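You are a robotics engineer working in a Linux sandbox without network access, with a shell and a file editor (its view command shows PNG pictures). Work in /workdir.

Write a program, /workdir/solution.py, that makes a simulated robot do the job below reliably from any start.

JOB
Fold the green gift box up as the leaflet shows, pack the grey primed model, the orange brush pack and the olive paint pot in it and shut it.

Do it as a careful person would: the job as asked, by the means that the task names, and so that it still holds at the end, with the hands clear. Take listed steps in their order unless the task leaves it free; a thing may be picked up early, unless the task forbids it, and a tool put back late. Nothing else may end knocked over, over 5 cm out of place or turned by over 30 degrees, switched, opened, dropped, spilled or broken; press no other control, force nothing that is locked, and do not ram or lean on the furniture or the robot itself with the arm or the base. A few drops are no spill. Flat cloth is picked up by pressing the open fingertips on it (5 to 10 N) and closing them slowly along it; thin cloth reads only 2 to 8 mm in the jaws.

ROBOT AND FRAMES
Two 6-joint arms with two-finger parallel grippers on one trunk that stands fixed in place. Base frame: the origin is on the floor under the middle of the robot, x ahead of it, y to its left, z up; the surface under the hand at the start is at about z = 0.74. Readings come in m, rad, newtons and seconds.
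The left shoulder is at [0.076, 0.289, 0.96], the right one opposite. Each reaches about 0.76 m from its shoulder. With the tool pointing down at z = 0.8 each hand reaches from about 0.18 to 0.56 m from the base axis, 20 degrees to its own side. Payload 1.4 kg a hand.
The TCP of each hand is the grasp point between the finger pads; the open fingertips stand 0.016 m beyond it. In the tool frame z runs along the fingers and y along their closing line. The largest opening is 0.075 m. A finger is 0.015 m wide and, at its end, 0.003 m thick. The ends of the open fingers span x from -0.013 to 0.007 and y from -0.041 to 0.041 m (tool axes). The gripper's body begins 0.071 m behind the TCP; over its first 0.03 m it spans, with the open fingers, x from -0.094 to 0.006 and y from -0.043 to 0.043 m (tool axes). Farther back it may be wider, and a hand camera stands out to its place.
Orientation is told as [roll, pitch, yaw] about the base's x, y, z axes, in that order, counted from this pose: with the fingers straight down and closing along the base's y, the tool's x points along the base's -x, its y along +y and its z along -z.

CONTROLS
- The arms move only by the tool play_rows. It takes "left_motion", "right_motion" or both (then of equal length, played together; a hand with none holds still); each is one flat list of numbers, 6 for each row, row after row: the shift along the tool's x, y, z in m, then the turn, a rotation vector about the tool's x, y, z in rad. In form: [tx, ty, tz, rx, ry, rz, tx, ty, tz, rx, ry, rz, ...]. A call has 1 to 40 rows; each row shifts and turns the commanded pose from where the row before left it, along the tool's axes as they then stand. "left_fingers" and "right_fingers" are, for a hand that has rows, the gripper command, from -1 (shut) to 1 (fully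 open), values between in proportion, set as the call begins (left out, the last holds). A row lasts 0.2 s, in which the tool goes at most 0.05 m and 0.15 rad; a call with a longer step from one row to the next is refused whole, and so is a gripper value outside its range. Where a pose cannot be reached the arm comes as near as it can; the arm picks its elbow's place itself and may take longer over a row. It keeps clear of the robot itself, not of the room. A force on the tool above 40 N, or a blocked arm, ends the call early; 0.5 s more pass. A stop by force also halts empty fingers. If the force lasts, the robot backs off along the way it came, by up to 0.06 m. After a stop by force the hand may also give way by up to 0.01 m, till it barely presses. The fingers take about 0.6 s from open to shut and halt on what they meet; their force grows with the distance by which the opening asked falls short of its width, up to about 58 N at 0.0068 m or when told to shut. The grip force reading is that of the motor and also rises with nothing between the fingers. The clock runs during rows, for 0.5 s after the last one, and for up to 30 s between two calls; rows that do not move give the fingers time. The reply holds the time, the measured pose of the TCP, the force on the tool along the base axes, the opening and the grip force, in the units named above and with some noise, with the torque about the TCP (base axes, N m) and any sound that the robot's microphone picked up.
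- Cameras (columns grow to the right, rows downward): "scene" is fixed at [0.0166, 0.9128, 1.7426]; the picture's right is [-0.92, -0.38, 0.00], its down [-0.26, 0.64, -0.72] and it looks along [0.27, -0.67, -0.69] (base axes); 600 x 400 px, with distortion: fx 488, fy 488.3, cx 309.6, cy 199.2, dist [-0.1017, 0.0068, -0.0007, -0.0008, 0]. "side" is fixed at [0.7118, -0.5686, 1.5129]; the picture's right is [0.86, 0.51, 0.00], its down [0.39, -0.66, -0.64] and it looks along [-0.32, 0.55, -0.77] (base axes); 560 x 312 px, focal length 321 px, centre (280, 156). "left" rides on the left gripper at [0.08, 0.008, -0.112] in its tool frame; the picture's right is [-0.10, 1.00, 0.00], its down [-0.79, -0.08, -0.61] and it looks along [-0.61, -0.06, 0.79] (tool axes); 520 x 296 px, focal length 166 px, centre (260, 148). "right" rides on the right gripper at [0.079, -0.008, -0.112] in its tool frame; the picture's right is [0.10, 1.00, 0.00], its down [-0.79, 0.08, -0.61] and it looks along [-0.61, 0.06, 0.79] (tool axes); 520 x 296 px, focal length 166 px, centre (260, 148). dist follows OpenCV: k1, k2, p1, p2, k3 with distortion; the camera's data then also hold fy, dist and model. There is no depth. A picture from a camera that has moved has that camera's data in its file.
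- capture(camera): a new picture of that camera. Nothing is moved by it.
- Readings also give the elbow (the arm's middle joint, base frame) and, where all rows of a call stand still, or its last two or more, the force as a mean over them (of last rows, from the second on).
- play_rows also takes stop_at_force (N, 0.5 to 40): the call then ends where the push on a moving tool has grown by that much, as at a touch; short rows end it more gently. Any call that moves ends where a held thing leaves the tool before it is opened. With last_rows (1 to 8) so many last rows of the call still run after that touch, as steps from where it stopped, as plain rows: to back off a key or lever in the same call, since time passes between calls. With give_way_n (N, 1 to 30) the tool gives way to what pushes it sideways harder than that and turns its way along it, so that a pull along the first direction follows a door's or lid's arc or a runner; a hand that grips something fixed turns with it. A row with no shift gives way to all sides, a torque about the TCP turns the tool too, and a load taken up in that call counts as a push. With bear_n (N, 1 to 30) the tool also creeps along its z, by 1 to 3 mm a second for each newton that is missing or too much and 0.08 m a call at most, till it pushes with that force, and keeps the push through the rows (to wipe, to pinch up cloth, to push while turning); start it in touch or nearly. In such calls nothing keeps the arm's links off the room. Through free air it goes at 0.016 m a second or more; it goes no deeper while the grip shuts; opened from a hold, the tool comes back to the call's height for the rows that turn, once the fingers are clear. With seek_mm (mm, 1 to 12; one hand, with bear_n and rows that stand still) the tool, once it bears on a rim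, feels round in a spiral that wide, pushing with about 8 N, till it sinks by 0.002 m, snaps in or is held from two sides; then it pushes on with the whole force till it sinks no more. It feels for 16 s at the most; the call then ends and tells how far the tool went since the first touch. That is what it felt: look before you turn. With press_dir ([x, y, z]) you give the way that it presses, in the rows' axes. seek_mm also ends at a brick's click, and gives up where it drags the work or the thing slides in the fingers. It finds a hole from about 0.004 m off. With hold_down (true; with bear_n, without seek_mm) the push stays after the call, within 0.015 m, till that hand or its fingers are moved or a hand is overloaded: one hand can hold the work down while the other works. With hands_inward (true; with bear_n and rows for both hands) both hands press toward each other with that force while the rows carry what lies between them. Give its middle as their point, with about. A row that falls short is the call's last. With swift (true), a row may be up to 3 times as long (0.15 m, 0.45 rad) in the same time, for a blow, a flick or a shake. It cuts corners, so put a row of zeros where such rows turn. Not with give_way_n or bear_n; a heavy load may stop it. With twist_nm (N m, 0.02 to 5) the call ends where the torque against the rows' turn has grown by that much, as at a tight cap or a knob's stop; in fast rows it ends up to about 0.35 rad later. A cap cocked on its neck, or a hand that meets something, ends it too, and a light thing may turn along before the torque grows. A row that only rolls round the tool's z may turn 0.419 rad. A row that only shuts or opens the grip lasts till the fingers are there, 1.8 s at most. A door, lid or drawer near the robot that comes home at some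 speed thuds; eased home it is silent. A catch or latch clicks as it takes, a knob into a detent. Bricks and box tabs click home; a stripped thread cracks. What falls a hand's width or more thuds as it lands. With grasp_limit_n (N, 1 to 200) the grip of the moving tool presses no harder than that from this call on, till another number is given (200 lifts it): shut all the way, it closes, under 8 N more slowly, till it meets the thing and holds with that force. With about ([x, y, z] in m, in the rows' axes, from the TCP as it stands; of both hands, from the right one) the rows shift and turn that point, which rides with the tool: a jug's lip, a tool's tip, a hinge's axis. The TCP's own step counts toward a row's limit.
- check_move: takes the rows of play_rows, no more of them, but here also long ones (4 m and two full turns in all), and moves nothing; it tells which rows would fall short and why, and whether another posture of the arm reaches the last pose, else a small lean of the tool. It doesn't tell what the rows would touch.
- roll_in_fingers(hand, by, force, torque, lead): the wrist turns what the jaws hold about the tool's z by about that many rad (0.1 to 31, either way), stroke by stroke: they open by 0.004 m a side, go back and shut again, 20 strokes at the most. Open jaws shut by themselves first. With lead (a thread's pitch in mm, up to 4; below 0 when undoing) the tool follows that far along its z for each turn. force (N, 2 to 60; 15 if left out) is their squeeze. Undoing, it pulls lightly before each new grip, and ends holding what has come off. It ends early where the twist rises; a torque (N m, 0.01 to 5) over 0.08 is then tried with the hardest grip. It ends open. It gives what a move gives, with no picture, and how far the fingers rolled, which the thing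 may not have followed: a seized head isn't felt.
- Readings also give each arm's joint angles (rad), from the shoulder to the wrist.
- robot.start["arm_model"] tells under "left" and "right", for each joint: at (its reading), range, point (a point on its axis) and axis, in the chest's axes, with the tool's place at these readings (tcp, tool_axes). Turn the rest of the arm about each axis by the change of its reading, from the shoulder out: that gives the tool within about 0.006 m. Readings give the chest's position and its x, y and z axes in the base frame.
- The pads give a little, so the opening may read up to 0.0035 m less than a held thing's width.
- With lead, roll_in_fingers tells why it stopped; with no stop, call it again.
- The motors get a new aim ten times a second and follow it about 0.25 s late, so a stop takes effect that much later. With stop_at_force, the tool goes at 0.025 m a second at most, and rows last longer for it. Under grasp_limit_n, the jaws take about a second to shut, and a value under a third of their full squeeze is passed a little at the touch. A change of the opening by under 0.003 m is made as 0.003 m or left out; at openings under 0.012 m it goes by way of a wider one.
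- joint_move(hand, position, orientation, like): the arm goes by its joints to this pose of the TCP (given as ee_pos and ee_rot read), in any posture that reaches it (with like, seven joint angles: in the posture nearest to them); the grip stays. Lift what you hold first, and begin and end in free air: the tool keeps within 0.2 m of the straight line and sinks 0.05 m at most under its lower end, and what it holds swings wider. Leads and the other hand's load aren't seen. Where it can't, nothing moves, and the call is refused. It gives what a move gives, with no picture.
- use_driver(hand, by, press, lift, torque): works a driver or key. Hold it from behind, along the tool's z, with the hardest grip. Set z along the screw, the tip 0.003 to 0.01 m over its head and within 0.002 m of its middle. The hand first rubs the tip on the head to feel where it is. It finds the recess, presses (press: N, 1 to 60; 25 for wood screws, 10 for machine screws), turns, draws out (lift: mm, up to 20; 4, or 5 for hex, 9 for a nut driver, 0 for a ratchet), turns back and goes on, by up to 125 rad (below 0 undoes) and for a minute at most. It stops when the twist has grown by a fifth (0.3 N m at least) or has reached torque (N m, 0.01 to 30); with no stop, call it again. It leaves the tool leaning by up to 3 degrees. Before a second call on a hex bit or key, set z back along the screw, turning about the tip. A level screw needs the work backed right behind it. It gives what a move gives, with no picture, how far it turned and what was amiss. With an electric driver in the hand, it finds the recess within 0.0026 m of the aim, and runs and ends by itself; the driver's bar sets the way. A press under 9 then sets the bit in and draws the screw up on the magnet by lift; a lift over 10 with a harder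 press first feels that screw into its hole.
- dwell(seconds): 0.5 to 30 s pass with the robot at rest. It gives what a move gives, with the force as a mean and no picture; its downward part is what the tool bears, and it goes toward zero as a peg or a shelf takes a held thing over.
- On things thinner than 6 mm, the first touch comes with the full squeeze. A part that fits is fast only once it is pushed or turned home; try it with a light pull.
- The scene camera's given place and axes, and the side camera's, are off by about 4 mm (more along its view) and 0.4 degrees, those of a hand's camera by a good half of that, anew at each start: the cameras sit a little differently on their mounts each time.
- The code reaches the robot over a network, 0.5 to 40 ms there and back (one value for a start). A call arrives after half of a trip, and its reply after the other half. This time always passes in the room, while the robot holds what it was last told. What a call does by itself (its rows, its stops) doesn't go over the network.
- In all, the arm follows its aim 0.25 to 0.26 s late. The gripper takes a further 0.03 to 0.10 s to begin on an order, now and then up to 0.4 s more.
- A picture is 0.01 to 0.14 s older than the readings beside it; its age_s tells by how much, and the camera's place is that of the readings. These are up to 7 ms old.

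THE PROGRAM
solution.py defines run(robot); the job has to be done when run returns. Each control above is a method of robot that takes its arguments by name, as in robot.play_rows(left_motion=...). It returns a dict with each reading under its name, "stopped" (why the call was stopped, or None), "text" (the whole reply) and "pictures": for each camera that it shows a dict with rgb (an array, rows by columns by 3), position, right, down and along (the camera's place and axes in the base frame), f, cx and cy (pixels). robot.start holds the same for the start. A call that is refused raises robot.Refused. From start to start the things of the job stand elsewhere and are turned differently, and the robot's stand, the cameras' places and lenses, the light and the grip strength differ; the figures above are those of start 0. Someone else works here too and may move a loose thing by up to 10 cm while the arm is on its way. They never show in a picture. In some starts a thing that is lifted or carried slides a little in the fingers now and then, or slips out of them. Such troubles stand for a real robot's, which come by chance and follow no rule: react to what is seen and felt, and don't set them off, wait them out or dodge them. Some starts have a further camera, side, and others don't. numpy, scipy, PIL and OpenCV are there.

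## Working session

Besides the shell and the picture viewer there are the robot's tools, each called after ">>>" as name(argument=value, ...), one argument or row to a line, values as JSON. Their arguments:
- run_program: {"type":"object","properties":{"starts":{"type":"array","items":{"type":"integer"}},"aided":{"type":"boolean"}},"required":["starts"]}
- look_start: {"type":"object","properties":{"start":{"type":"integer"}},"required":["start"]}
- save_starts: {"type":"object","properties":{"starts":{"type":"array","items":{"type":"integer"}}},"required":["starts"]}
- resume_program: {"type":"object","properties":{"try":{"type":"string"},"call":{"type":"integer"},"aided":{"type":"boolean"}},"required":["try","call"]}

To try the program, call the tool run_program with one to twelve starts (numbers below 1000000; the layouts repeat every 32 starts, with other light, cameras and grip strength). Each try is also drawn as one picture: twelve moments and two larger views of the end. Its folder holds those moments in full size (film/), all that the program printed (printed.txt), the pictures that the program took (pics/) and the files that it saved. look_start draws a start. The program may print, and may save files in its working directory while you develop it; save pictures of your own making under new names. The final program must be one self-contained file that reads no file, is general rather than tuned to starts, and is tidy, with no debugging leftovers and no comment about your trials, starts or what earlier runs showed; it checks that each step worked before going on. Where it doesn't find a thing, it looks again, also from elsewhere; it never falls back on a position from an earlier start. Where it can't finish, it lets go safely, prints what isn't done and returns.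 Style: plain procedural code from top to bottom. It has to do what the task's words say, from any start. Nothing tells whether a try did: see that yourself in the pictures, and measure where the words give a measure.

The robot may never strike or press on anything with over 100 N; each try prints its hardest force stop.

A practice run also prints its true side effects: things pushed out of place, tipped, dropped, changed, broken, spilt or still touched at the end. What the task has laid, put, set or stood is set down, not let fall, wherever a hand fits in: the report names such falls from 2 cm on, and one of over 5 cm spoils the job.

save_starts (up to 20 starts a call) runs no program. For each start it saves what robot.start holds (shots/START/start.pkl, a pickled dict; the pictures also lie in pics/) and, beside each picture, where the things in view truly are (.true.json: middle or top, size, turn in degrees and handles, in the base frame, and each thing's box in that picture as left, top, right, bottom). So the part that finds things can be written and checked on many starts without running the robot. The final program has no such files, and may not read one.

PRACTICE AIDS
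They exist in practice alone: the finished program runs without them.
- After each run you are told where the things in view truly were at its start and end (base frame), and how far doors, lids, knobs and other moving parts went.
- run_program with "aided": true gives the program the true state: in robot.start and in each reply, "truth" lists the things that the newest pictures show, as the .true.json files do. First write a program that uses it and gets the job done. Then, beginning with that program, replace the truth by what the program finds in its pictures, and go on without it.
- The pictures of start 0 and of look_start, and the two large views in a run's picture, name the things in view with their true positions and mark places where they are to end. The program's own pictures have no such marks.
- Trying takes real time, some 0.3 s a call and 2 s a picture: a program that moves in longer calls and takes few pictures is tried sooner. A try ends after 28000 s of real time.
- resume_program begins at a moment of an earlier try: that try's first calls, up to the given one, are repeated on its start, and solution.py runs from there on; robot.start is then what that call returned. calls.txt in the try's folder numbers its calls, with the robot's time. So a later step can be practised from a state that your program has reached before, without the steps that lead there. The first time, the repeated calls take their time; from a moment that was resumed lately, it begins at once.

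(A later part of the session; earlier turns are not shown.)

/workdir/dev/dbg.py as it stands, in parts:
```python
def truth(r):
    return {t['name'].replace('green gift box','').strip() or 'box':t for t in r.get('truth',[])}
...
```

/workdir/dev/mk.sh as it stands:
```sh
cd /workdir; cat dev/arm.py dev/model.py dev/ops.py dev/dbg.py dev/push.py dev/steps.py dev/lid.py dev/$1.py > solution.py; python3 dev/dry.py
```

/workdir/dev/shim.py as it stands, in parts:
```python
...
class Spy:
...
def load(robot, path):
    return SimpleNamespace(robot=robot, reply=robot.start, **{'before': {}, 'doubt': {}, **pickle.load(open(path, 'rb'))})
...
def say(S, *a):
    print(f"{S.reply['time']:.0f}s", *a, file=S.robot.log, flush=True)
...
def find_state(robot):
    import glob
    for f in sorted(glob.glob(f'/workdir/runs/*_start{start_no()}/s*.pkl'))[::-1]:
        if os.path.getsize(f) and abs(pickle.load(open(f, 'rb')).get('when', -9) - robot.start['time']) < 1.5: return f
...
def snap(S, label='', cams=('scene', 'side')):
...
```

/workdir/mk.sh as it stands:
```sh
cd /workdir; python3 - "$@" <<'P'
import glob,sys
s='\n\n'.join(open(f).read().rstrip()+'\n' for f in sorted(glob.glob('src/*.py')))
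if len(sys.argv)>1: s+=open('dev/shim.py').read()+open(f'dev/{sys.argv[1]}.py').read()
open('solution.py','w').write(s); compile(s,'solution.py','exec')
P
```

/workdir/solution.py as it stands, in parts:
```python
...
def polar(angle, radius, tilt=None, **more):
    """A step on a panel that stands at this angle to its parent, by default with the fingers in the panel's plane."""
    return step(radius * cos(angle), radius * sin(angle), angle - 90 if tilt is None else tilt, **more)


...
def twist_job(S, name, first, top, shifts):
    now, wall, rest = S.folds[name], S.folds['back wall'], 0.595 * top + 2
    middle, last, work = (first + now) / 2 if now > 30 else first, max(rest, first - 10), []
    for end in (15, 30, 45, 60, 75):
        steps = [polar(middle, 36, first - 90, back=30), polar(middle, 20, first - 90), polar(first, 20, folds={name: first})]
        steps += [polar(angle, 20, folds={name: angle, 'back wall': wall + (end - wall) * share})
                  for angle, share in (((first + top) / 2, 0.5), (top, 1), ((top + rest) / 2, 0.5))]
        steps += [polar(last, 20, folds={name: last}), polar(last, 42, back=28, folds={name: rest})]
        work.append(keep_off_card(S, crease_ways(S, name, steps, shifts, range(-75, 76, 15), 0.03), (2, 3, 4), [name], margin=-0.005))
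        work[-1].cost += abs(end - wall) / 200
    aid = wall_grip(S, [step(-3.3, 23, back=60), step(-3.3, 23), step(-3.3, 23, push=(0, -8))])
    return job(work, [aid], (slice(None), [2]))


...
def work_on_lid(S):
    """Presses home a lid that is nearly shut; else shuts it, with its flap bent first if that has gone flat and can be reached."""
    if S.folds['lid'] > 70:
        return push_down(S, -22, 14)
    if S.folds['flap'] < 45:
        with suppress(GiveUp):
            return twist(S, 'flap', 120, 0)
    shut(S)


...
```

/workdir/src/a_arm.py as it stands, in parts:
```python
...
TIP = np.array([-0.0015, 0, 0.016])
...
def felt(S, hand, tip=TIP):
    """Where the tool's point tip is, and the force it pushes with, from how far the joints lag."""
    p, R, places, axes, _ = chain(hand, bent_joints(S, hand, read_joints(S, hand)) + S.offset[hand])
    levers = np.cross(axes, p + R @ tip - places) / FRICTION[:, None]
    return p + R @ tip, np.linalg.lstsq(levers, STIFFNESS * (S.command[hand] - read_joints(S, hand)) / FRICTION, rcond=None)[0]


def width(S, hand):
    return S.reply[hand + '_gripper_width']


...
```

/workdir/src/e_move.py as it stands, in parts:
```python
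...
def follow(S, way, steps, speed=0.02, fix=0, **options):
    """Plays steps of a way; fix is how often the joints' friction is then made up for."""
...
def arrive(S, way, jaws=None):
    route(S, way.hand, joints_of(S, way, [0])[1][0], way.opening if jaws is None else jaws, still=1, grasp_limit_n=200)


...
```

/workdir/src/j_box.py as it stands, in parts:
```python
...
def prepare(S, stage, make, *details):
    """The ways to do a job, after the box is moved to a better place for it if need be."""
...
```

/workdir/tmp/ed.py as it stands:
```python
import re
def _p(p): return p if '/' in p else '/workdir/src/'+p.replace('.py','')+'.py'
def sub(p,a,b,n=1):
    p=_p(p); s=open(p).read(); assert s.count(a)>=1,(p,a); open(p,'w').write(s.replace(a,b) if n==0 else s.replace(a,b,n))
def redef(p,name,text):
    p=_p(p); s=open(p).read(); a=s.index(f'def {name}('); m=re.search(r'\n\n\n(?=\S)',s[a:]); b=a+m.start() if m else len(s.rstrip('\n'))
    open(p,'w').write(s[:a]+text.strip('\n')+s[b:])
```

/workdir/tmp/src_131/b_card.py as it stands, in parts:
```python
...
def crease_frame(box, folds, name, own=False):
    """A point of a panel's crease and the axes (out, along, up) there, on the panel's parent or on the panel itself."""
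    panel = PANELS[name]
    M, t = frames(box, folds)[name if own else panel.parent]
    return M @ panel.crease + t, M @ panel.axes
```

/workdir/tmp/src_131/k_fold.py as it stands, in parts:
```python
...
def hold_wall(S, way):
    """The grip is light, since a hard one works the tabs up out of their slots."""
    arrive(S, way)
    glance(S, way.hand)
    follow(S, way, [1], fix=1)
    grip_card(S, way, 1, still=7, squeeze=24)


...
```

```bash
cd /workdir; cat > dev/r5.py <<'E'
def run(robot):
    robot = Spy(robot); S = load(robot, find_state(robot)); name, top = 'far wing', 157
    first = min(S.folds[name] + 45, 100)
    work, aid = prepare(S, 2, twist_job, name, first, top, (0, 20, -22))
    def tips(label):
        snap(S, label); o, A = crease_frame(S.box, S.folds, name); w = width(S, work.hand) / 2
        say(S, '   tips', [((felt(S, work.hand, TIP + [0, s * w, 0])[0] - o) @ A * 1e3).round() for s in (1, -1)], 'w', round(w * 2e3, 1), S.robot.truth['right lid wing']['centre'], S.robot.truth['lid']['centre'])
    hold_wall(S, aid); follow(S, aid, [2]); arrive(S, work, 0.075); tips('0')
    follow(S, work, [1], still=1); tips('1')
    for j in (0.055, 0.035, 0.015, 0):
        follow(S, work, [1], jaws=j, still=1); tips(f'j{j}')
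E
./mk.sh r5
```

```text
(no output)
```

>>> resume_program(
  try="131_start135",
  call=497,
  aided=true,
)

```text
start 135: the program ran to its end; ended at 1170 s after 25 calls; force stops 0; side effects: gift front is still touched; gift inner is still touched; gift right dust is still touched; picture: runs/132_start135/film.png
truly, at the start (base frame, m): green gift box middle [0.38, 0.164, 0.741], turned 3.0 degrees; grey primed model middle [0.405, -0.061, 0.757], turned 140.0 degrees; green gift box inside top [0.38, 0.166, 0.743], turned 3.0 degrees; orange brush pack middle [0.253, -0.059, 0.75], turned 142.0 degrees; olive paint pot middle [0.504, -0.087, 0.756], turned 144.0 degrees; green gift box back wall middle [0.375, 0.265, 0.741], turned to -0.0 degrees (shut 90.0, open 0.0); green gift box left back ear middle [0.259, 0.259, 0.741], turned to 0.0 degrees (shut 90.0, open 0.0); green gift box left side middle [0.264, 0.158, 0.741], turned to 0.0 degrees (shut 90.0, open 0.0); green gift box lid middle [0.37, 0.361, 0.741], turned to 0.0 degrees (shut 90.0, open 0.0); green gift box left lid wing middle [0.264, 0.359, 0.741], turned to 0.0 degrees (shut 90.0, open 0.0); green gift box front wall middle [0.385, 0.063, 0.741], turned to -0.0 degrees (shut 90.0, open 0.0); green gift box inner wall middle [0.388, 0.008, 0.741], turned to 0.0 degrees (shut 90.0, open 0.0); green gift box right back ear middle [0.491, 0.271, 0.741], turned to 0.0 degrees (shut 90.0, open 0.0); green gift box right side middle [0.496, 0.17, 0.741], turned to 0.0 degrees (shut 90.0, open 0.0); green gift box left front ear middle [0.269, 0.056, 0.741], turned to -0.0 degrees (shut 90.0, open 0.0); green gift box wall top middle [0.387, 0.035, 0.741], turned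 to -0.0 degrees (shut 90.0, open 0.0)
truly, at the end (base frame, m): green gift box middle [0.438, 0.055, 0.741], turned 19.0 degrees; grey primed model middle [0.441, -0.27, 0.757], turned 154.0 degrees; green gift box inside top [0.437, 0.056, 0.743], turned 19.0 degrees; orange brush pack middle [0.292, -0.255, 0.75], turned 153.0 degrees; olive paint pot middle [0.548, -0.238, 0.756], turned 141.0 degrees; green gift box wall top middle [0.462, -0.015, 0.791], turned to 86.2 degrees (shut 90.0, open 0.0); green gift box inner wall middle [0.461, -0.012, 0.767], turned to 94.3 degrees (shut 90.0, open 0.0); green gift box front wall middle [0.463, -0.018, 0.766], turned to 89.5 degrees (shut 90.0, open 0.0); green gift box right lid wing middle [0.462, 0.245, 0.823], turned to 92.9 degrees (shut 90.0, open 0.0); green gift box left front ear middle [0.403, -0.035, 0.766], turned to 89.6 degrees (shut 90.0, open 0.0); green gift box lid middle [0.378, 0.223, 0.806], turned to -0.3 degrees (shut 90.0, open 0.0); green gift box left side middle [0.352, 0.024, 0.766], turned to 90.1 degrees (shut 90.0, open 0.0); green gift box lid flap middle [0.353, 0.296, 0.854], turned to -0.6 degrees (shut 90.0, open 0.0); green gift box right side middle [0.524, 0.085, 0.766], turned to 91.5 degrees (shut 90.0, open 0.0); green gift box right back ear middle [0.473, 0.145, 0.765], turned to 88.6 degrees (shut 90.0, open 0.0); green gift box left back ear middle [0.353, 0.103, 0.766], turned to 87.8 degrees (shut 90.0, open 0.0)
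truly, parts that move: green gift box back wall turns from 90 (shut) to 0 (open) degrees: -0 at the start, -1.7 to 38.1 on the way, 37.8 at the end; green gift box left back ear turns from 90 (shut) to 0 (open) degrees: 0 at the start, -34.6 to 147.2 on the way, 87.8 at the end; green gift box left side turns from 90 (shut) to 0 (open) degrees: 0 at the start, 0 to 149.7 on the way, 90.1 at the end; green gift box lid turns from 90 (shut) to 0 (open) degrees: 0 at the start, -1.1 to 10.5 on the way, -0.3 at the end; green gift box left lid wing turns from 90 (shut) to 0 (open) degrees: 0 at the start, 0 to 1.4 on the way, 1.2 at the end; green gift box front wall turns from 90 (shut) to 0 (open) degrees: -0 at the start, -3.8 to 90.5 on the way, 89.5 at the end; green gift box inner wall turns from 90 (shut) to 0 (open) degrees: 0 at the start, -3.6 to 110 on the way, 94.3 at the end; green gift box right back ear turns from 90 (shut) to 0 (open) degrees: 0 at the start, -69.4 to 148.5 on the way, 88.6 at the end
```

```bash
cd /workdir; cut -c1-230 runs/132_start135/log.txt
```

```text
1151s   prepare l26:0.80 r18:0.80
1155s   glance 143/188 [-2.  -2.1 -0.2]
1163s 0 box 0.436 0.053 0.741 21 BW38 LID-1 FL-1 NW1 FWi52 NB88 FB89 l [ 91 170 150] f[-0.   0.3  0.5] r [-17 -69  25] f[ 0.4 -0.3 -7.6]
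1163s    tips [array([42., 27., 67.]), array([-33.,  27.,  58.])] w 75.0 [0.47, 0.244, 0.828] [0.375, 0.215, 0.814]
1165s 1 box 0.436 0.053 0.741 21 BW38 LID-1 FL-1 NW1 FWi52 NB88 FB89 l [ 88 188 107] f[0.3 0.4 0.5] r [-17 -69  25] f[ 0.4 -0.3 -7.6]
1165s    tips [array([38., 17., 22.]), array([-36.,  17.,  13.])] w 75.0 [0.47, 0.244, 0.828] [0.375, 0.215, 0.814]
1166s j0.055 box 0.436 0.053 0.741 21 BW38 LID-1 FL-1 NW1 FWi52 NB88 FB89 l [ 88 188 107] f[0.2 0.4 0.7] r [-17 -69  25] f[ 0.4 -0.3 -7.6]
1166s    tips [array([29., 17., 20.]), array([-26.,  17.,  14.])] w 55.0 [0.47, 0.244, 0.828] [0.375, 0.215, 0.814]
1167s j0.035 box 0.436 0.053 0.741 21 BW38 LID-1 FL-1 NW1 FWi57 NB88 FB89 l [ 91 188 108] f[-0.2  0.2  0.5] r [-17 -69  25] f[ 0.4 -0.2 -7.6]
1167s    tips [array([21., 18., 20.]), array([-13.,  17.,  16.])] w 35.0 [0.467, 0.244, 0.827] [0.374, 0.216, 0.812]
1168s j0.015 box 0.435 0.053 0.741 21 BW38 LID-1 FL-1 NW1 FWi66 NB88 FB89 l [ 94 188 109] f[-0.8  0.2  0.1] r [-17 -69  25] f[ 0.5 -0.2 -7.7]
1168s    tips [array([15., 18., 20.]), array([-0., 18., 18.])] w 15.0 [0.463, 0.244, 0.826] [0.372, 0.217, 0.81]
1170s j0 box 0.438 0.055 0.741 19 BW38 LID-0 FL-1 NW1 FWi93 NB88 FB89 l [ 89 188 109] f[0.2 0.4 0.3] r [-16 -68  25] f[ 0.3 -0.4 -7.3]
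1170s    tips [array([ 3., 18., 19.]), array([ 1., 18., 19.])] w 2.0 [0.462, 0.245, 0.823] [0.378, 0.223, 0.806]
```

```bash
cd /workdir; export OMP_NUM_THREADS=1 OPENBLAS_NUM_THREADS=1; cat > tmp/e.py <<'E'
exec(open('/workdir/tmp/ed.py').read())
sub('f_jobs',"""    for end in (15, 30, 45, 60, 75):
        steps = [polar(middle, 36, first - 90, back=30), polar(middle, 20, first - 90),""","""    deeper = (now > 30) * min(4 + 2 * S.tries, 8)
    for end in (15, 30, 45, 60, 75):
        steps = [polar(middle, 36, first - 90, back=30), polar(middle, 20 - deeper, first - 90),""")
sub('l_main',"    if S.folds['lid'] > 70:\n","    if S.folds['back wall'] + S.folds['lid'] > 160:\n")
E
python3 tmp/e.py; ./mk.sh r1; rm -rf tmp/src_133; cp -r src tmp/src_133; grep -n "deeper" solution.py
```

```text
1030:    deeper = (now > 30) * min(4 + 2 * S.tries, 8)
1032:        steps = [polar(middle, 36, first - 90, back=30), polar(middle, 20 - deeper, first - 90), polar(first, 20, folds={name: first})]
```

>>> run_program(
  starts=[150,151,152,153,154,155,156,157,180,167,181,179],
  aided=true,
)

```text
start 150: the program ran to its end; ended at 1624 s after 760 calls; force stops 0; side effects: none; picture: runs/133_start150/film.png
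truly, at the start (base frame, m): green gift box middle [0.38, 0.076, 0.741], turned 2.0 degrees; grey primed model middle [0.477, -0.145, 0.757], turned -62.0 degrees; green gift box inside top [0.38, 0.078, 0.743], turned 2.0 degrees; orange brush pack middle [0.321, -0.212, 0.75], turned 0.0 degrees; olive paint pot middle [0.309, -0.15, 0.756], turned -64.0 degrees; green gift box left side middle [0.264, 0.073, 0.741], turned to 0.0 degrees (shut 90.0, open 0.0); green gift box left front ear middle [0.267, -0.03, 0.741], turned to -0.0 degrees (shut 90.0, open 0.0); green gift box left back ear middle [0.261, 0.173, 0.741], turned to 0.0 degrees (shut 90.0, open 0.0); green gift box inner wall middle [0.384, -0.081, 0.741], turned to -0.0 degrees (shut 90.0, open 0.0); green gift box wall top middle [0.383, -0.053, 0.741], turned to -0.0 degrees (shut 90.0, open 0.0); green gift box front wall middle [0.383, -0.025, 0.741], turned to -0.0 degrees (shut 90.0, open 0.0); green gift box back wall middle [0.377, 0.177, 0.741], turned to -0.0 degrees (shut 90.0, open 0.0); green gift box left lid wing middle [0.268, 0.273, 0.741], turned to 0.0 degrees (shut 90.0, open 0.0); green gift box lid middle [0.374, 0.273, 0.741], turned to 0.0 degrees (shut 90.0, open 0.0); green gift box right side middle [0.496, 0.079, 0.741], turned to 0.0 degrees (shut 90.0, open 0.0); green gift box right front ear middle [0.499, -0.023, 0.741], turned to -0.0 degrees (shut 90.0, open 0.0)
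truly, at the end (base frame, m): green gift box middle [0.418, 0.035, 0.741], turned 15.0 degrees; grey primed model middle [0.417, 0.068, 0.76], turned -75.0 degrees; green gift box inside top [0.418, 0.036, 0.743], turned 15.0 degrees; orange brush pack middle [0.406, -0.001, 0.753], turned 14.0 degrees; olive paint pot middle [0.48, 0.025, 0.759], turned 13.0 degrees; blue box lid middle [0.436, -0.545, 0.757], turned -90.0 degrees; green gift box back wall middle [0.399, 0.11, 0.766], turned to 87.5 degrees (shut 90.0, open 0.0); green gift box left back ear middle [0.338, 0.09, 0.766], turned to 89.4 degrees (shut 90.0, open 0.0); green gift box right back ear middle [0.462, 0.122, 0.766], turned to 89.4 degrees (shut 90.0, open 0.0); green gift box left front ear middle [0.376, -0.052, 0.766], turned to 89.6 degrees (shut 90.0, open 0.0)
truly, parts that move: green gift box left side turns from 90 (shut) to 0 (open) degrees: 0 at the start, 0 to 150.1 on the way, 89.7 at the end; green gift box left front ear turns from 90 (shut) to 0 (open) degrees: -0 at the start, -35.3 to 130.5 on the way, 89.6 at the end; green gift box left back ear turns from 90 (shut) to 0 (open) degrees: 0 at the start, -35.8 to 148.2 on the way, 89.4 at the end; green gift box inner wall turns from 90 (shut) to 0 (open) degrees: -0 at the start, -0.9 to 108.9 on the way, 89.8 at the end; green gift box wall top turns from 90 (shut) to 0 (open) degrees: -0 at the start, -2.4 to 96.3 on the way, 89.4 at the end; green gift box front wall turns from 90 (shut) to 0 (open) degrees: -0 at the start, -4.6 to 90.5 on the way, 89.4 at the end; green gift box back wall turns from 90 (shut) to 0 (open) degrees: -0 at the start, -1.8 to 90.5 on the way, 87.5 at the end; green gift box left lid wing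 turns from 90 (shut) to 0 (open) degrees: 0 at the start, 0 to 153.6 on the way, 91.5 at the end
done shut_box 760 box 0.421 0.023 13 off [  2.8 -12.1  -2.4] NB=85(89) FB=86(89) FW=89 BW=88 LID=92 NW=92 FWi=95(92) FL=88 wt89

start 151: the program ran to its end; ended at 1462 s after 680 calls; force stops 0; side effects: none; picture: runs/133_start151/film.png
truly, at the start (base frame, m): green gift box middle [0.397, 0.153, 0.741], turned 14.0 degrees; grey primed model middle [0.583, -0.209, 0.757], turned -24.0 degrees; green gift box inside top [0.396, 0.155, 0.743], turned 14.0 degrees; orange brush pack middle [0.433, -0.266, 0.75], turned 172.0 degrees; olive paint pot middle [0.479, -0.165, 0.756], turned -175.0 degrees; green gift box left side middle [0.284, 0.125, 0.741], turned to 0.0 degrees (shut 90.0, open 0.0); green gift box left front ear middle [0.309, 0.026, 0.741], turned to -0.0 degrees (shut 90.0, open 0.0); green gift box left back ear middle [0.26, 0.223, 0.741], turned to 0.0 degrees (shut 90.0, open 0.0); green gift box inner wall middle [0.434, 0.001, 0.741], turned to -0.0 degrees (shut 90.0, open 0.0); green gift box front wall middle [0.421, 0.055, 0.741], turned to -0.0 degrees (shut 90.0, open 0.0); green gift box wall top middle [0.428, 0.028, 0.741], turned to -0.0 degrees (shut 90.0, open 0.0); green gift box back wall middle [0.372, 0.251, 0.741], turned to -0.0 degrees (shut 90.0, open 0.0); green gift box left lid wing middle [0.246, 0.322, 0.741], turned to 0.0 degrees (shut 90.0, open 0.0); green gift box lid middle [0.349, 0.344, 0.741], turned to 0.0 degrees (shut 90.0, open 0.0); green gift box right side middle [0.509, 0.181, 0.741], turned to 0.0 degrees (shut 90.0, open 0.0); green gift box right front ear middle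 [0.534, 0.081, 0.741], turned to -0.0 degrees (shut 90.0, open 0.0)
truly, at the end (base frame, m): green gift box middle [0.428, 0.045, 0.741], turned 27.0 degrees; grey primed model middle [0.423, 0.077, 0.76], turned -61.0 degrees; green gift box inside top [0.428, 0.046, 0.743], turned 27.0 degrees; orange brush pack middle [0.423, 0.008, 0.753], turned -154.0 degrees; olive paint pot middle [0.491, 0.047, 0.759], turned -107.0 degrees; blue box lid middle [0.436, -0.595, 0.757], turned -90.0 degrees; green gift box back wall middle [0.394, 0.114, 0.766], turned to 87.6 degrees (shut 90.0, open 0.0); green gift box right back ear middle [0.453, 0.139, 0.766], turned to 89.4 degrees (shut 90.0, open 0.0); green gift box left back ear middle [0.338, 0.082, 0.766], turned to 89.4 degrees (shut 90.0, open 0.0)
truly, parts that move: green gift box left side turns from 90 (shut) to 0 (open) degrees: 0 at the start, 0 to 151.4 on the way, 89.9 at the end; green gift box left front ear turns from 90 (shut) to 0 (open) degrees: -0 at the start, -40.7 to 129.9 on the way, 89.6 at the end; green gift box left back ear turns from 90 (shut) to 0 (open) degrees: 0 at the start, -41.1 to 148.2 on the way, 89.4 at the end; green gift box inner wall turns from 90 (shut) to 0 (open) degrees: -0 at the start, -0.5 to 110.3 on the way, 87.4 at the end; green gift box front wall turns from 90 (shut) to 0 (open) degrees: -0 at the start, -6.8 to 90.5 on the way, 89.4 at the end; green gift box wall top turns from 90 (shut) to 0 (open) degrees: -0 at the start, -3.5 to 94.1 on the way, 91.9 at the end; green gift box back wall turns from 90 (shut) to 0 (open) degrees: -0 at the start, -2.6 to 90.5 on the way, 87.6 at the end; green gift box left lid wing turns from 90 (shut) to 0 (open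) degrees: 0 at the start, 0 to 154.4 on the way, 91.9 at the end
done shut_box 680 box 0.422 0.043 26 off [-6.  -2.2 -0.6] NB=86(89) FB=86(89) FW=81(89) BW=86 LID=93 NW=95(92) FWi=94 FL=88(84) wt92

start 152: the program ran to its end; ended at 1457 s after 672 calls; force stops 0; side effects: none; picture: runs/133_start152/film.png
truly, at the start (base frame, m): green gift box middle [0.394, 0.052, 0.741], turned 35.0 degrees; grey primed model middle [0.63, -0.187, 0.757], turned -103.0 degrees; green gift box inside top [0.393, 0.053, 0.743], turned 35.0 degrees; orange brush pack middle [0.397, -0.269, 0.75], turned -101.0 degrees; olive paint pot middle [0.587, -0.339, 0.756], turned 168.0 degrees; green gift box left back ear middle [0.242, 0.067, 0.741], turned to 0.0 degrees (shut 90.0, open 0.0); green gift box left side middle [0.3, -0.015, 0.741], turned to 0.0 degrees (shut 90.0, open 0.0); green gift box back wall middle [0.336, 0.134, 0.741], turned to -0.0 degrees (shut 90.0, open 0.0); green gift box left lid wing middle [0.192, 0.154, 0.741], turned to 0.0 degrees (shut 90.0, open 0.0); green gift box lid middle [0.28, 0.213, 0.741], turned to -0.0 degrees (shut 90.0, open 0.0); green gift box left front ear middle [0.359, -0.099, 0.741], turned to -0.0 degrees (shut 90.0, open 0.0); green gift box front wall middle [0.453, -0.031, 0.741], turned to -0.0 degrees (shut 90.0, open 0.0); green gift box right back ear middle [0.43, 0.201, 0.741], turned to 0.0 degrees (shut 90.0, open 0.0); green gift box wall top middle [0.469, -0.053, 0.741], turned to -0.0 degrees (shut 90.0, open 0.0); green gift box right side middle [0.489, 0.119, 0.741], turned to 0.0 degrees (shut 90.0, open 0.0); green gift box lid flap middle [0.227, 0.287, 0.741], turned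 to 0.0 degrees (shut 90.0, open 0.0)
truly, at the end (base frame, m): green gift box middle [0.426, 0.045, 0.741], turned 26.0 degrees; grey primed model middle [0.416, 0.073, 0.76], turned -64.0 degrees; green gift box inside top [0.425, 0.047, 0.743], turned 26.0 degrees; olive paint pot middle [0.493, 0.044, 0.759], turned -145.0 degrees; blue box lid middle [0.436, -0.645, 0.757], turned -90.0 degrees; green gift box back wall middle [0.392, 0.115, 0.766], turned to 87.6 degrees (shut 90.0, open 0.0); green gift box right back ear middle [0.451, 0.139, 0.766], turned to 89.4 degrees (shut 90.0, open 0.0); green gift box left back ear middle [0.336, 0.084, 0.765], turned to 89.5 degrees (shut 90.0, open 0.0); green gift box lid middle [0.422, 0.052, 0.788], turned to 94.7 degrees (shut 90.0, open 0.0)
truly, parts that move: green gift box left back ear turns from 90 (shut) to 0 (open) degrees: 0 at the start, -47.2 to 148.8 on the way, 89.5 at the end; green gift box left side turns from 90 (shut) to 0 (open) degrees: 0 at the start, 0 to 153.1 on the way, 91.3 at the end; green gift box back wall turns from 90 (shut) to 0 (open) degrees: -0 at the start, -2.2 to 90.5 on the way, 87.6 at the end; green gift box left lid wing turns from 90 (shut) to 0 (open) degrees: 0 at the start, 0 to 154.5 on the way, 92 at the end; green gift box lid turns from 90 (shut) to 0 (open) degrees: -0 at the start, -2.6 to 94.7 on the way, 94.7 at the end; green gift box left front ear turns from 90 (shut) to 0 (open) degrees: -0 at the start, -46.7 to 129.9 on the way, 89.6 at the end; green gift box front wall turns from 90 (shut) to 0 (open) degrees: -0 at the start, -6 to 90.5 on the way, 89.4 at the end; green gift box right back ear turns from 90 (shut) to 0 (open) degrees: 0 at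 the start, -27.8 to 148.1 on the way, 89.4 at the end
done shut_box 672 box 0.424 0.041 26 off [-2.1 -4.1 -0. ] NB=86(90) FB=86(89) FW=83(89) BW=85(88) LID=95 NW=94 FWi=96(92) FL=88(85) wt91

start 153: the program ran to its end; ended at 1575 s after 727 calls; force stops 1, the hardest at 40 N; side effects: none; picture: runs/133_start153/film.png
truly, at the start (base frame, m): green gift box middle [0.496, 0.253, 0.741], turned -20.0 degrees; grey primed model middle [0.587, -0.053, 0.757], turned 16.0 degrees; green gift box inside top [0.497, 0.254, 0.743], turned -20.0 degrees; orange brush pack middle [0.439, -0.076, 0.75], turned 25.0 degrees; olive paint pot middle [0.608, -0.164, 0.756], turned 99.0 degrees; blue box lid middle [0.536, -0.495, 0.757], turned -90.0 degrees; green gift box left front ear middle [0.353, 0.195, 0.741], turned to -0.0 degrees (shut 90.0, open 0.0); green gift box left side middle [0.387, 0.292, 0.741], turned to 0.0 degrees (shut 90.0, open 0.0); green gift box front wall middle [0.462, 0.157, 0.741], turned to -0.0 degrees (shut 90.0, open 0.0); green gift box wall top middle [0.453, 0.131, 0.741], turned to -0.0 degrees (shut 90.0, open 0.0); green gift box left back ear middle [0.421, 0.386, 0.741], turned to 0.0 degrees (shut 90.0, open 0.0); green gift box inner wall middle [0.444, 0.105, 0.741], turned to -0.0 degrees (shut 90.0, open 0.0); green gift box back wall middle [0.53, 0.348, 0.741], turned to -0.0 degrees (shut 90.0, open 0.0); green gift box left lid wing middle [0.464, 0.477, 0.741], turned to 0.0 degrees (shut 90.0, open 0.0); green gift box right front ear middle [0.571, 0.117, 0.741], turned to -0.0 degrees (shut 90.0, open 0.0); green gift box right side middle [0.606, 0.213, 0.741], turned to 0.0 degrees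 (shut 90.0, open 0.0)
truly, at the end (base frame, m): green gift box middle [0.437, 0.038, 0.741], turned 26.0 degrees; grey primed model middle [0.425, 0.065, 0.76], turned 117.0 degrees; orange brush pack middle [0.435, 0.002, 0.753], turned 26.0 degrees; blue box lid middle [0.536, -0.495, 0.757], turned -90.0 degrees; green gift box back wall middle [0.403, 0.107, 0.766], turned to 87.6 degrees (shut 90.0, open 0.0); green gift box right back ear middle [0.463, 0.132, 0.766], turned to 89.4 degrees (shut 90.0, open 0.0); green gift box left back ear middle [0.348, 0.076, 0.766], turned to 89.4 degrees (shut 90.0, open 0.0); green gift box left front ear middle [0.413, -0.056, 0.766], turned to 89.6 degrees (shut 90.0, open 0.0)
truly, parts that move: green gift box left front ear turns from 90 (shut) to 0 (open) degrees: -0 at the start, -40 to 129.9 on the way, 89.6 at the end; green gift box left side turns from 90 (shut) to 0 (open) degrees: 0 at the start, 0 to 151.2 on the way, 89.8 at the end; green gift box front wall turns from 90 (shut) to 0 (open) degrees: -0 at the start, -3.4 to 90.5 on the way, 89.4 at the end; green gift box wall top turns from 90 (shut) to 0 (open) degrees: -0 at the start, -1.7 to 94.3 on the way, 91.6 at the end; green gift box left back ear turns from 90 (shut) to 0 (open) degrees: 0 at the start, -40.5 to 148.1 on the way, 89.4 at the end; green gift box inner wall turns from 90 (shut) to 0 (open) degrees: -0 at the start, -2.4 to 109.6 on the way, 87.6 at the end; green gift box back wall turns from 90 (shut) to 0 (open) degrees: -0 at the start, -1.7 to 90.5 on the way, 87.6 at the end; green gift box left lid wing turns from 90 (shut) to 0 (open) degrees: 0 at the start, 0 to 154.2 on the way, 91.6 at the end
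done shut_box 727 box 0.428 0.036 26 off [-9.4 -1.6  0.2] NB=90 FB=85(89) FW=83(89) BW=85(88) LID=95 NW=94(92) FWi=94 FL=88(85) wt92

start 154: the program ran to its end; ended at 1697 s after 813 calls; force stops 0; side effects: none; picture: runs/133_start154/film.png
truly, at the start (base frame, m): green gift box middle [0.43, 0.246, 0.741], turned 150.0 degrees; grey primed model middle [0.523, -0.116, 0.757], turned 60.0 degrees; green gift box inside top [0.429, 0.244, 0.743], turned 150.0 degrees; orange brush pack middle [0.353, -0.215, 0.75], turned -54.0 degrees; olive paint pot middle [0.37, -0.118, 0.756], turned 54.0 degrees; green gift box right back ear middle [0.279, 0.218, 0.741], turned to 0.0 degrees (shut 90.0, open 0.0); green gift box right side middle [0.33, 0.304, 0.741], turned to 0.0 degrees (shut 90.0, open 0.0); green gift box back wall middle [0.378, 0.158, 0.741], turned to -0.0 degrees (shut 90.0, open 0.0); blue box lid middle [0.436, -0.495, 0.757], turned -90.0 degrees; green gift box right lid wing middle [0.237, 0.126, 0.741], turned to 0.0 degrees (shut 90.0, open 0.0); green gift box lid middle [0.33, 0.076, 0.741], turned to 0.0 degrees (shut 90.0, open 0.0); green gift box right front ear middle [0.382, 0.393, 0.741], turned to -0.0 degrees (shut 90.0, open 0.0); green gift box front wall middle [0.481, 0.333, 0.741], turned to -0.0 degrees (shut 90.0, open 0.0); green gift box left back ear middle [0.479, 0.1, 0.741], turned to 0.0 degrees (shut 90.0, open 0.0); green gift box left side middle [0.53, 0.187, 0.741], turned to 0.0 degrees (shut 90.0, open 0.0); green gift box wall top middle [0.495, 0.357, 0.741], turned to -0.0 degrees (shut 90.0, open 0.0)
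truly, at the end (base frame, m): green gift box middle [0.424, 0.046, 0.741], turned 19.0 degrees; grey primed model middle [0.419, 0.077, 0.76], turned 110.0 degrees; green gift box inside top [0.424, 0.048, 0.743], turned 19.0 degrees; orange brush pack middle [0.414, 0.006, 0.753], turned -162.0 degrees; olive paint pot middle [0.488, 0.039, 0.759], turned 112.0 degrees; blue box lid middle [0.436, -0.495, 0.757], turned -90.0 degrees; green gift box back wall middle [0.399, 0.119, 0.766], turned to 87.6 degrees (shut 90.0, open 0.0); green gift box left back ear middle [0.34, 0.094, 0.766], turned to 89.4 degrees (shut 90.0, open 0.0); green gift box right back ear middle [0.46, 0.137, 0.766], turned to 89.4 degrees (shut 90.0, open 0.0)
truly, parts that move: green gift box right back ear turns from 90 (shut) to 0 (open) degrees: 0 at the start, -28.5 to 147.4 on the way, 89.4 at the end; green gift box right side turns from 90 (shut) to 0 (open) degrees: 0 at the start, 0 to 148.3 on the way, 89.9 at the end; green gift box back wall turns from 90 (shut) to 0 (open) degrees: -0 at the start, -2 to 90.5 on the way, 87.6 at the end; green gift box right lid wing turns from 90 (shut) to 0 (open) degrees: 0 at the start, 0 to 155.5 on the way, 92.4 at the end; green gift box lid turns from 90 (shut) to 0 (open) degrees: 0 at the start, -2.3 to 94.9 on the way, 94.9 at the end; green gift box right front ear turns from 90 (shut) to 0 (open) degrees: -0 at the start, -28 to 128.9 on the way, 89.6 at the end; green gift box front wall turns from 90 (shut) to 0 (open) degrees: -0 at the start, -5.5 to 90.5 on the way, 89.4 at the end; green gift box left back ear turns from 90 (shut) to 0 (open) degrees: 0 at the start, -31.1 to 148.7 on the way, 89.4 at the end
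done shut_box 813 box 0.420 0.043 19 off [-3.7 -2.5 -0.4] NB=86(89) FB=86(89) FW=91 BW=88 LID=92(95) NW=94 FWi=95(92) FL=88(85) wt91

start 155: the program ran to its end; ended at 1513 s after 711 calls; force stops 0; side effects: none; picture: runs/133_start155/film.png
truly, at the start (base frame, m): green gift box middle [0.485, 0.121, 0.741], turned -3.0 degrees; grey primed model middle [0.608, -0.052, 0.757], turned 138.0 degrees; green gift box inside top [0.485, 0.123, 0.743], turned -3.0 degrees; orange brush pack middle [0.447, -0.169, 0.75], turned -17.0 degrees; olive paint pot middle [0.492, -0.099, 0.756], turned -84.0 degrees; green gift box left side middle [0.369, 0.127, 0.741], turned to 0.0 degrees (shut 90.0, open 0.0); green gift box left front ear middle [0.364, 0.025, 0.741], turned to -0.0 degrees (shut 90.0, open 0.0); green gift box left back ear middle [0.374, 0.228, 0.741], turned to 0.0 degrees (shut 90.0, open 0.0); green gift box front wall middle [0.48, 0.02, 0.741], turned to -0.0 degrees (shut 90.0, open 0.0); green gift box wall top middle [0.478, -0.008, 0.741], turned to 0.0 degrees (shut 90.0, open 0.0); green gift box back wall middle [0.49, 0.222, 0.741], turned to 0.0 degrees (shut 90.0, open 0.0); green gift box inner wall middle [0.477, -0.035, 0.741], turned to 0.0 degrees (shut 90.0, open 0.0); green gift box left lid wing middle [0.39, 0.327, 0.741], turned to 0.0 degrees (shut 90.0, open 0.0); blue box lid middle [0.486, -0.495, 0.757], turned -90.0 degrees; green gift box lid middle [0.495, 0.318, 0.741], turned to 0.0 degrees (shut 90.0, open 0.0); green gift box right side middle [0.601, 0.115, 0.741], turned to -0.0 degrees (shut 90.0, open 0.0)
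truly, at the end (base frame, m): green gift box middle [0.422, 0.036, 0.741], turned 23.0 degrees; grey primed model middle [0.411, 0.066, 0.76], turned 113.0 degrees; green gift box inside top [0.421, 0.038, 0.743], turned 23.0 degrees; orange brush pack middle [0.415, 0.002, 0.753], turned 23.0 degrees; olive paint pot middle [0.487, 0.032, 0.759], turned -20.0 degrees; blue box lid middle [0.486, -0.495, 0.757], turned -90.0 degrees; green gift box back wall middle [0.391, 0.108, 0.766], turned to 87.6 degrees (shut 90.0, open 0.0); green gift box right back ear middle [0.452, 0.129, 0.766], turned to 89.4 degrees (shut 90.0, open 0.0); green gift box left back ear middle [0.334, 0.079, 0.766], turned to 89.4 degrees (shut 90.0, open 0.0); green gift box left front ear middle [0.393, -0.056, 0.766], turned to 89.6 degrees (shut 90.0, open 0.0)
truly, parts that move: green gift box left side turns from 90 (shut) to 0 (open) degrees: 0 at the start, 0 to 149.7 on the way, 89.7 at the end; green gift box left front ear turns from 90 (shut) to 0 (open) degrees: -0 at the start, -34.3 to 129.8 on the way, 89.6 at the end; green gift box left back ear turns from 90 (shut) to 0 (open) degrees: 0 at the start, -34.8 to 147.8 on the way, 89.4 at the end; green gift box front wall turns from 90 (shut) to 0 (open) degrees: -0 at the start, -4.9 to 90.5 on the way, 89.4 at the end; green gift box wall top turns from 90 (shut) to 0 (open) degrees: 0 at the start, -0.8 to 90.6 on the way, 90.3 at the end; green gift box back wall turns from 90 (shut) to 0 (open) degrees: 0 at the start, -3.1 to 90.5 on the way, 87.6 at the end; green gift box inner wall turns from 90 (shut) to 0 (open) degrees: 0 at the start, -3.6 to 110.7 on the way, 89.3 at the end; green gift box left lid wing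 turns from 90 (shut) to 0 (open) degrees: 0 at the start, 0 to 154.5 on the way, 92 at the end
done shut_box 711 box 0.421 0.038 24 off [-0.7  1.6  0.9] NB=86(89) FB=85(89) FW=83(89) BW=83(88) LID=96 NW=94 FWi=95(93) FL=64(84) wt90

start 156: the program ran to its end; ended at 1554 s after 741 calls; force stops 0; side effects: none; picture: runs/133_start156/film.png
truly, at the start (base frame, m): green gift box middle [0.382, 0.218, 0.741], turned -14.0 degrees; grey primed model middle [0.377, -0.047, 0.757], turned -141.0 degrees; green gift box inside top [0.382, 0.22, 0.743], turned -14.0 degrees; orange brush pack middle [0.545, -0.17, 0.75], turned 15.0 degrees; olive paint pot middle [0.336, -0.154, 0.756], turned -98.0 degrees; green gift box front wall middle [0.358, 0.12, 0.741], turned to -0.0 degrees (shut 90.0, open 0.0); green gift box left side middle [0.269, 0.246, 0.741], turned to 0.0 degrees (shut 90.0, open 0.0); green gift box wall top middle [0.351, 0.093, 0.741], turned to -0.0 degrees (shut 90.0, open 0.0); green gift box left front ear middle [0.245, 0.146, 0.741], turned to -0.0 degrees (shut 90.0, open 0.0); green gift box inner wall middle [0.344, 0.066, 0.741], turned to -0.0 degrees (shut 90.0, open 0.0); green gift box back wall middle [0.406, 0.317, 0.741], turned to -0.0 degrees (shut 90.0, open 0.0); green gift box right side middle [0.495, 0.19, 0.741], turned to 0.0 degrees (shut 90.0, open 0.0); green gift box left back ear middle [0.293, 0.344, 0.741], turned to 0.0 degrees (shut 90.0, open 0.0); green gift box right front ear middle [0.47, 0.091, 0.741], turned to -0.0 degrees (shut 90.0, open 0.0); green gift box right back ear middle [0.519, 0.288, 0.741], turned to 0.0 degrees (shut 90.0, open 0.0); green gift box lid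 middle [0.429, 0.41, 0.741], turned to 0.0 degrees (shut 90.0, open 0.0)
truly, at the end (base frame, m): green gift box middle [0.421, 0.016, 0.741], turned 11.0 degrees; grey primed model middle [0.419, 0.049, 0.76], turned -78.0 degrees; green gift box inside top [0.421, 0.018, 0.743], turned 11.0 degrees; orange brush pack middle [0.408, -0.016, 0.753], turned 10.0 degrees; olive paint pot middle [0.483, 0.004, 0.759], turned -25.0 degrees; blue box lid middle [0.436, -0.495, 0.757], turned -90.0 degrees; green gift box left back ear middle [0.344, 0.076, 0.765], turned to 89.5 degrees (shut 90.0, open 0.0); green gift box back wall middle [0.406, 0.092, 0.766], turned to 87.6 degrees (shut 90.0, open 0.0); green gift box right back ear middle [0.469, 0.101, 0.766], turned to 89.4 degrees (shut 90.0, open 0.0); green gift box left front ear middle [0.375, -0.068, 0.765], turned to 89.6 degrees (shut 90.0, open 0.0)
truly, parts that move: green gift box front wall turns from 90 (shut) to 0 (open) degrees: -0 at the start, -6.1 to 90.5 on the way, 89.4 at the end; green gift box left side turns from 90 (shut) to 0 (open) degrees: 0 at the start, 0 to 154.8 on the way, 91.2 at the end; green gift box wall top turns from 90 (shut) to 0 (open) degrees: -0 at the start, -1 to 95.4 on the way, 90.4 at the end; green gift box left front ear turns from 90 (shut) to 0 (open) degrees: -0 at the start, -52.3 to 129.7 on the way, 89.6 at the end; green gift box inner wall turns from 90 (shut) to 0 (open) degrees: -0 at the start, -3.6 to 109.7 on the way, 88.8 at the end; green gift box back wall turns from 90 (shut) to 0 (open) degrees: -0 at the start, -2.5 to 90.5 on the way, 87.6 at the end; green gift box right side turns from 90 (shut) to 0 (open) degrees: 0 at the start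, 0 to 144.6 on the way, 89.7 at the end; green gift box left back ear turns from 90 (shut) to 0 (open) degrees: 0 at the start, -52.7 to 149 on the way, 89.5 at the end
done shut_box 741 box 0.424 0.023 13 off [2.8 7.  2.5] NB=86(90) FB=86(89) FW=90 BW=88 LID=93 NW=93 FWi=95(92) FL=88(85) wt90

start 157: the program ran to its end; ended at 1539 s after 727 calls; force stops 0; side effects: none; picture: runs/133_start157/film.png
truly, at the start (base frame, m): green gift box middle [0.458, 0.079, 0.741], turned 1.0 degrees; grey primed model middle [0.489, -0.271, 0.757], turned -101.0 degrees; green gift box inside top [0.458, 0.081, 0.743], turned 1.0 degrees; orange brush pack middle [0.387, -0.167, 0.75], turned 24.0 degrees; olive paint pot middle [0.551, -0.167, 0.756], turned -37.0 degrees; green gift box left side middle [0.342, 0.077, 0.741], turned to 0.0 degrees (shut 90.0, open 0.0); green gift box left back ear middle [0.34, 0.177, 0.741], turned to 0.0 degrees (shut 90.0, open 0.0); green gift box inner wall middle [0.462, -0.077, 0.741], turned to 0.0 degrees (shut 90.0, open 0.0); green gift box left front ear middle [0.345, -0.026, 0.741], turned to -0.0 degrees (shut 90.0, open 0.0); green gift box wall top middle [0.461, -0.05, 0.741], turned to -0.0 degrees (shut 90.0, open 0.0); green gift box back wall middle [0.456, 0.18, 0.741], turned to -0.0 degrees (shut 90.0, open 0.0); green gift box left lid wing middle [0.348, 0.277, 0.741], turned to 0.0 degrees (shut 90.0, open 0.0); green gift box front wall middle [0.461, -0.022, 0.741], turned to -0.0 degrees (shut 90.0, open 0.0); green gift box lid middle [0.454, 0.276, 0.741], turned to 0.0 degrees (shut 90.0, open 0.0); green gift box right side middle [0.575, 0.082, 0.741], turned to 0.0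 degrees (shut 90.0, open 0.0); green gift box right back ear middle [0.572, 0.182, 0.741], turned to 0.0 degrees (shut 90.0, open 0.0)
truly, at the end (base frame, m): green gift box middle [0.413, 0.013, 0.741], turned 10.0 degrees; grey primed model middle [0.416, 0.046, 0.76], turned -79.0 degrees; green gift box inside top [0.413, 0.015, 0.743], turned 10.0 degrees; orange brush pack middle [0.4, -0.019, 0.753], turned 10.0 degrees; olive paint pot middle [0.473, -0.003, 0.759], turned 75.0 degrees; blue box lid middle [0.486, -0.645, 0.757], turned -90.0 degrees; green gift box left back ear middle [0.337, 0.074, 0.766], turned to 89.4 degrees (shut 90.0, open 0.0); green gift box back wall middle [0.399, 0.09, 0.766], turned to 87.6 degrees (shut 90.0, open 0.0); green gift box left front ear middle [0.365, -0.07, 0.766], turned to 89.6 degrees (shut 90.0, open 0.0); green gift box right back ear middle [0.463, 0.097, 0.766], turned to 89.4 degrees (shut 90.0, open 0.0); green gift box wall top middle [0.426, -0.059, 0.791], turned to 89.0 degrees (shut 90.0, open 0.0)
truly, parts that move: green gift box left side turns from 90 (shut) to 0 (open) degrees: 0 at the start, 0 to 150.4 on the way, 89.7 at the end; green gift box left back ear turns from 90 (shut) to 0 (open) degrees: 0 at the start, -37.4 to 148.6 on the way, 89.4 at the end; green gift box inner wall turns from 90 (shut) to 0 (open) degrees: 0 at the start, -1.7 to 110.8 on the way, 90.2 at the end; green gift box left front ear turns from 90 (shut) to 0 (open) degrees: -0 at the start, -36.9 to 129.8 on the way, 89.6 at the end; green gift box wall top turns from 90 (shut) to 0 (open) degrees: -0 at the start, -2.3 to 90.6 on the way, 89 at the end; green gift box back wall turns from 90 (shut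) to 0 (open) degrees: -0 at the start, -2.2 to 90.5 on the way, 87.6 at the end; green gift box left lid wing turns from 90 (shut) to 0 (open) degrees: 0 at the start, 0 to 153.9 on the way, 91.6 at the end; green gift box front wall turns from 90 (shut) to 0 (open) degrees: -0 at the start, -5.1 to 90.5 on the way, 89.4 at the end
done shut_box 727 box 0.418 0.019 11 off [4.6 5.5 1.3] NB=102(89) FB=86(89) FW=90 BW=106(88) LID=74(95) NW=93 FWi=96(93) FL=94(85) wt89

start 180: the program ran to its end; ended at 1625 s after 768 calls; force stops 0; side effects: none; picture: runs/133_start180/film.png
truly, at the start (base frame, m): green gift box middle [0.507, 0.241, 0.741], turned -23.0 degrees; grey primed model middle [0.726, -0.074, 0.757], turned 135.0 degrees; green gift box inside top [0.508, 0.243, 0.743], turned -23.0 degrees; orange brush pack middle [0.516, -0.089, 0.75], turned 49.0 degrees; olive paint pot middle [0.424, -0.01, 0.756], turned -42.0 degrees; green gift box left front ear middle [0.361, 0.191, 0.741], turned to -0.0 degrees (shut 90.0, open 0.0); green gift box left side middle [0.4, 0.286, 0.741], turned to 0.0 degrees (shut 90.0, open 0.0); green gift box front wall middle [0.469, 0.148, 0.741], turned to -0.0 degrees (shut 90.0, open 0.0); green gift box wall top middle [0.458, 0.122, 0.741], turned to -0.0 degrees (shut 90.0, open 0.0); green gift box inner wall middle [0.447, 0.097, 0.741], turned to -0.0 degrees (shut 90.0, open 0.0); blue box lid middle [0.536, -0.495, 0.757], turned -90.0 degrees; green gift box left back ear middle [0.439, 0.379, 0.741], turned to 0.0 degrees (shut 90.0, open 0.0); green gift box back wall middle [0.546, 0.335, 0.741], turned to -0.0 degrees (shut 90.0, open 0.0); green gift box right front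 ear middle [0.575, 0.102, 0.741], turned to -0.0 degrees (shut 90.0, open 0.0); green gift box right side middle [0.615, 0.197, 0.741], turned to 0.0 degrees (shut 90.0, open 0.0); green gift box left lid wing middle [0.487, 0.467, 0.741], turned to 0.0 degrees (shut 90.0, open 0.0)
truly, at the end (base frame, m): green gift box middle [0.424, 0.028, 0.741], turned 19.0 degrees; grey primed model middle [0.423, 0.062, 0.76], turned 109.0 degrees; green gift box inside top [0.424, 0.03, 0.743], turned 19.0 degrees; olive paint pot middle [0.485, 0.023, 0.759], turned 56.0 degrees; blue box lid middle [0.536, -0.495, 0.757], turned -90.0 degrees; green gift box back wall middle [0.399, 0.102, 0.766], turned to 87.6 degrees (shut 90.0, open 0.0); green gift box left back ear middle [0.34, 0.077, 0.766], turned to 89.4 degrees (shut 90.0, open 0.0); green gift box right back ear middle [0.46, 0.118, 0.765], turned to 89.5 degrees (shut 90.0, open 0.0); green gift box left front ear middle [0.389, -0.061, 0.766], turned to 89.6 degrees (shut 90.0, open 0.0)
truly, parts that move: green gift box left front ear turns from 90 (shut) to 0 (open) degrees: -0 at the start, -41.1 to 130.1 on the way, 89.6 at the end; green gift box left side turns from 90 (shut) to 0 (open) degrees: 0 at the start, 0 to 151.5 on the way, 89.8 at the end; green gift box front wall turns from 90 (shut) to 0 (open) degrees: -0 at the start, -6 to 90.5 on the way, 89.4 at the end; green gift box wall top turns from 90 (shut) to 0 (open) degrees: -0 at the start, -1.8 to 90.8 on the way, 89.3 at the end; green gift box inner wall turns from 90 (shut) to 0 (open) degrees: -0 at the start, -2.5 to 110.6 on the way, 89.9 at the end; green gift box left back ear turns from 90 (shut) to 0 (open) degrees: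 0 at the start, -41.6 to 147.6 on the way, 89.4 at the end; green gift box back wall turns from 90 (shut) to 0 (open) degrees: -0 at the start, -2.6 to 90.5 on the way, 87.6 at the end; green gift box right front ear turns from 90 (shut) to 0 (open) degrees: -0 at the start, -69.1 to 130.4 on the way, 89.6 at the end
done shut_box 768 box 0.435 0.021 17 off [10.7 -7.2 -1.7] NB=86(89) FB=86(90) FW=90 BW=88 LID=93 NW=96(91) FWi=91 FL=88(85) wt89

start 167: the program ran to its end; ended at 1610 s after 595 calls; force stops 0; side effects: none; picture: runs/133_start167/film.png
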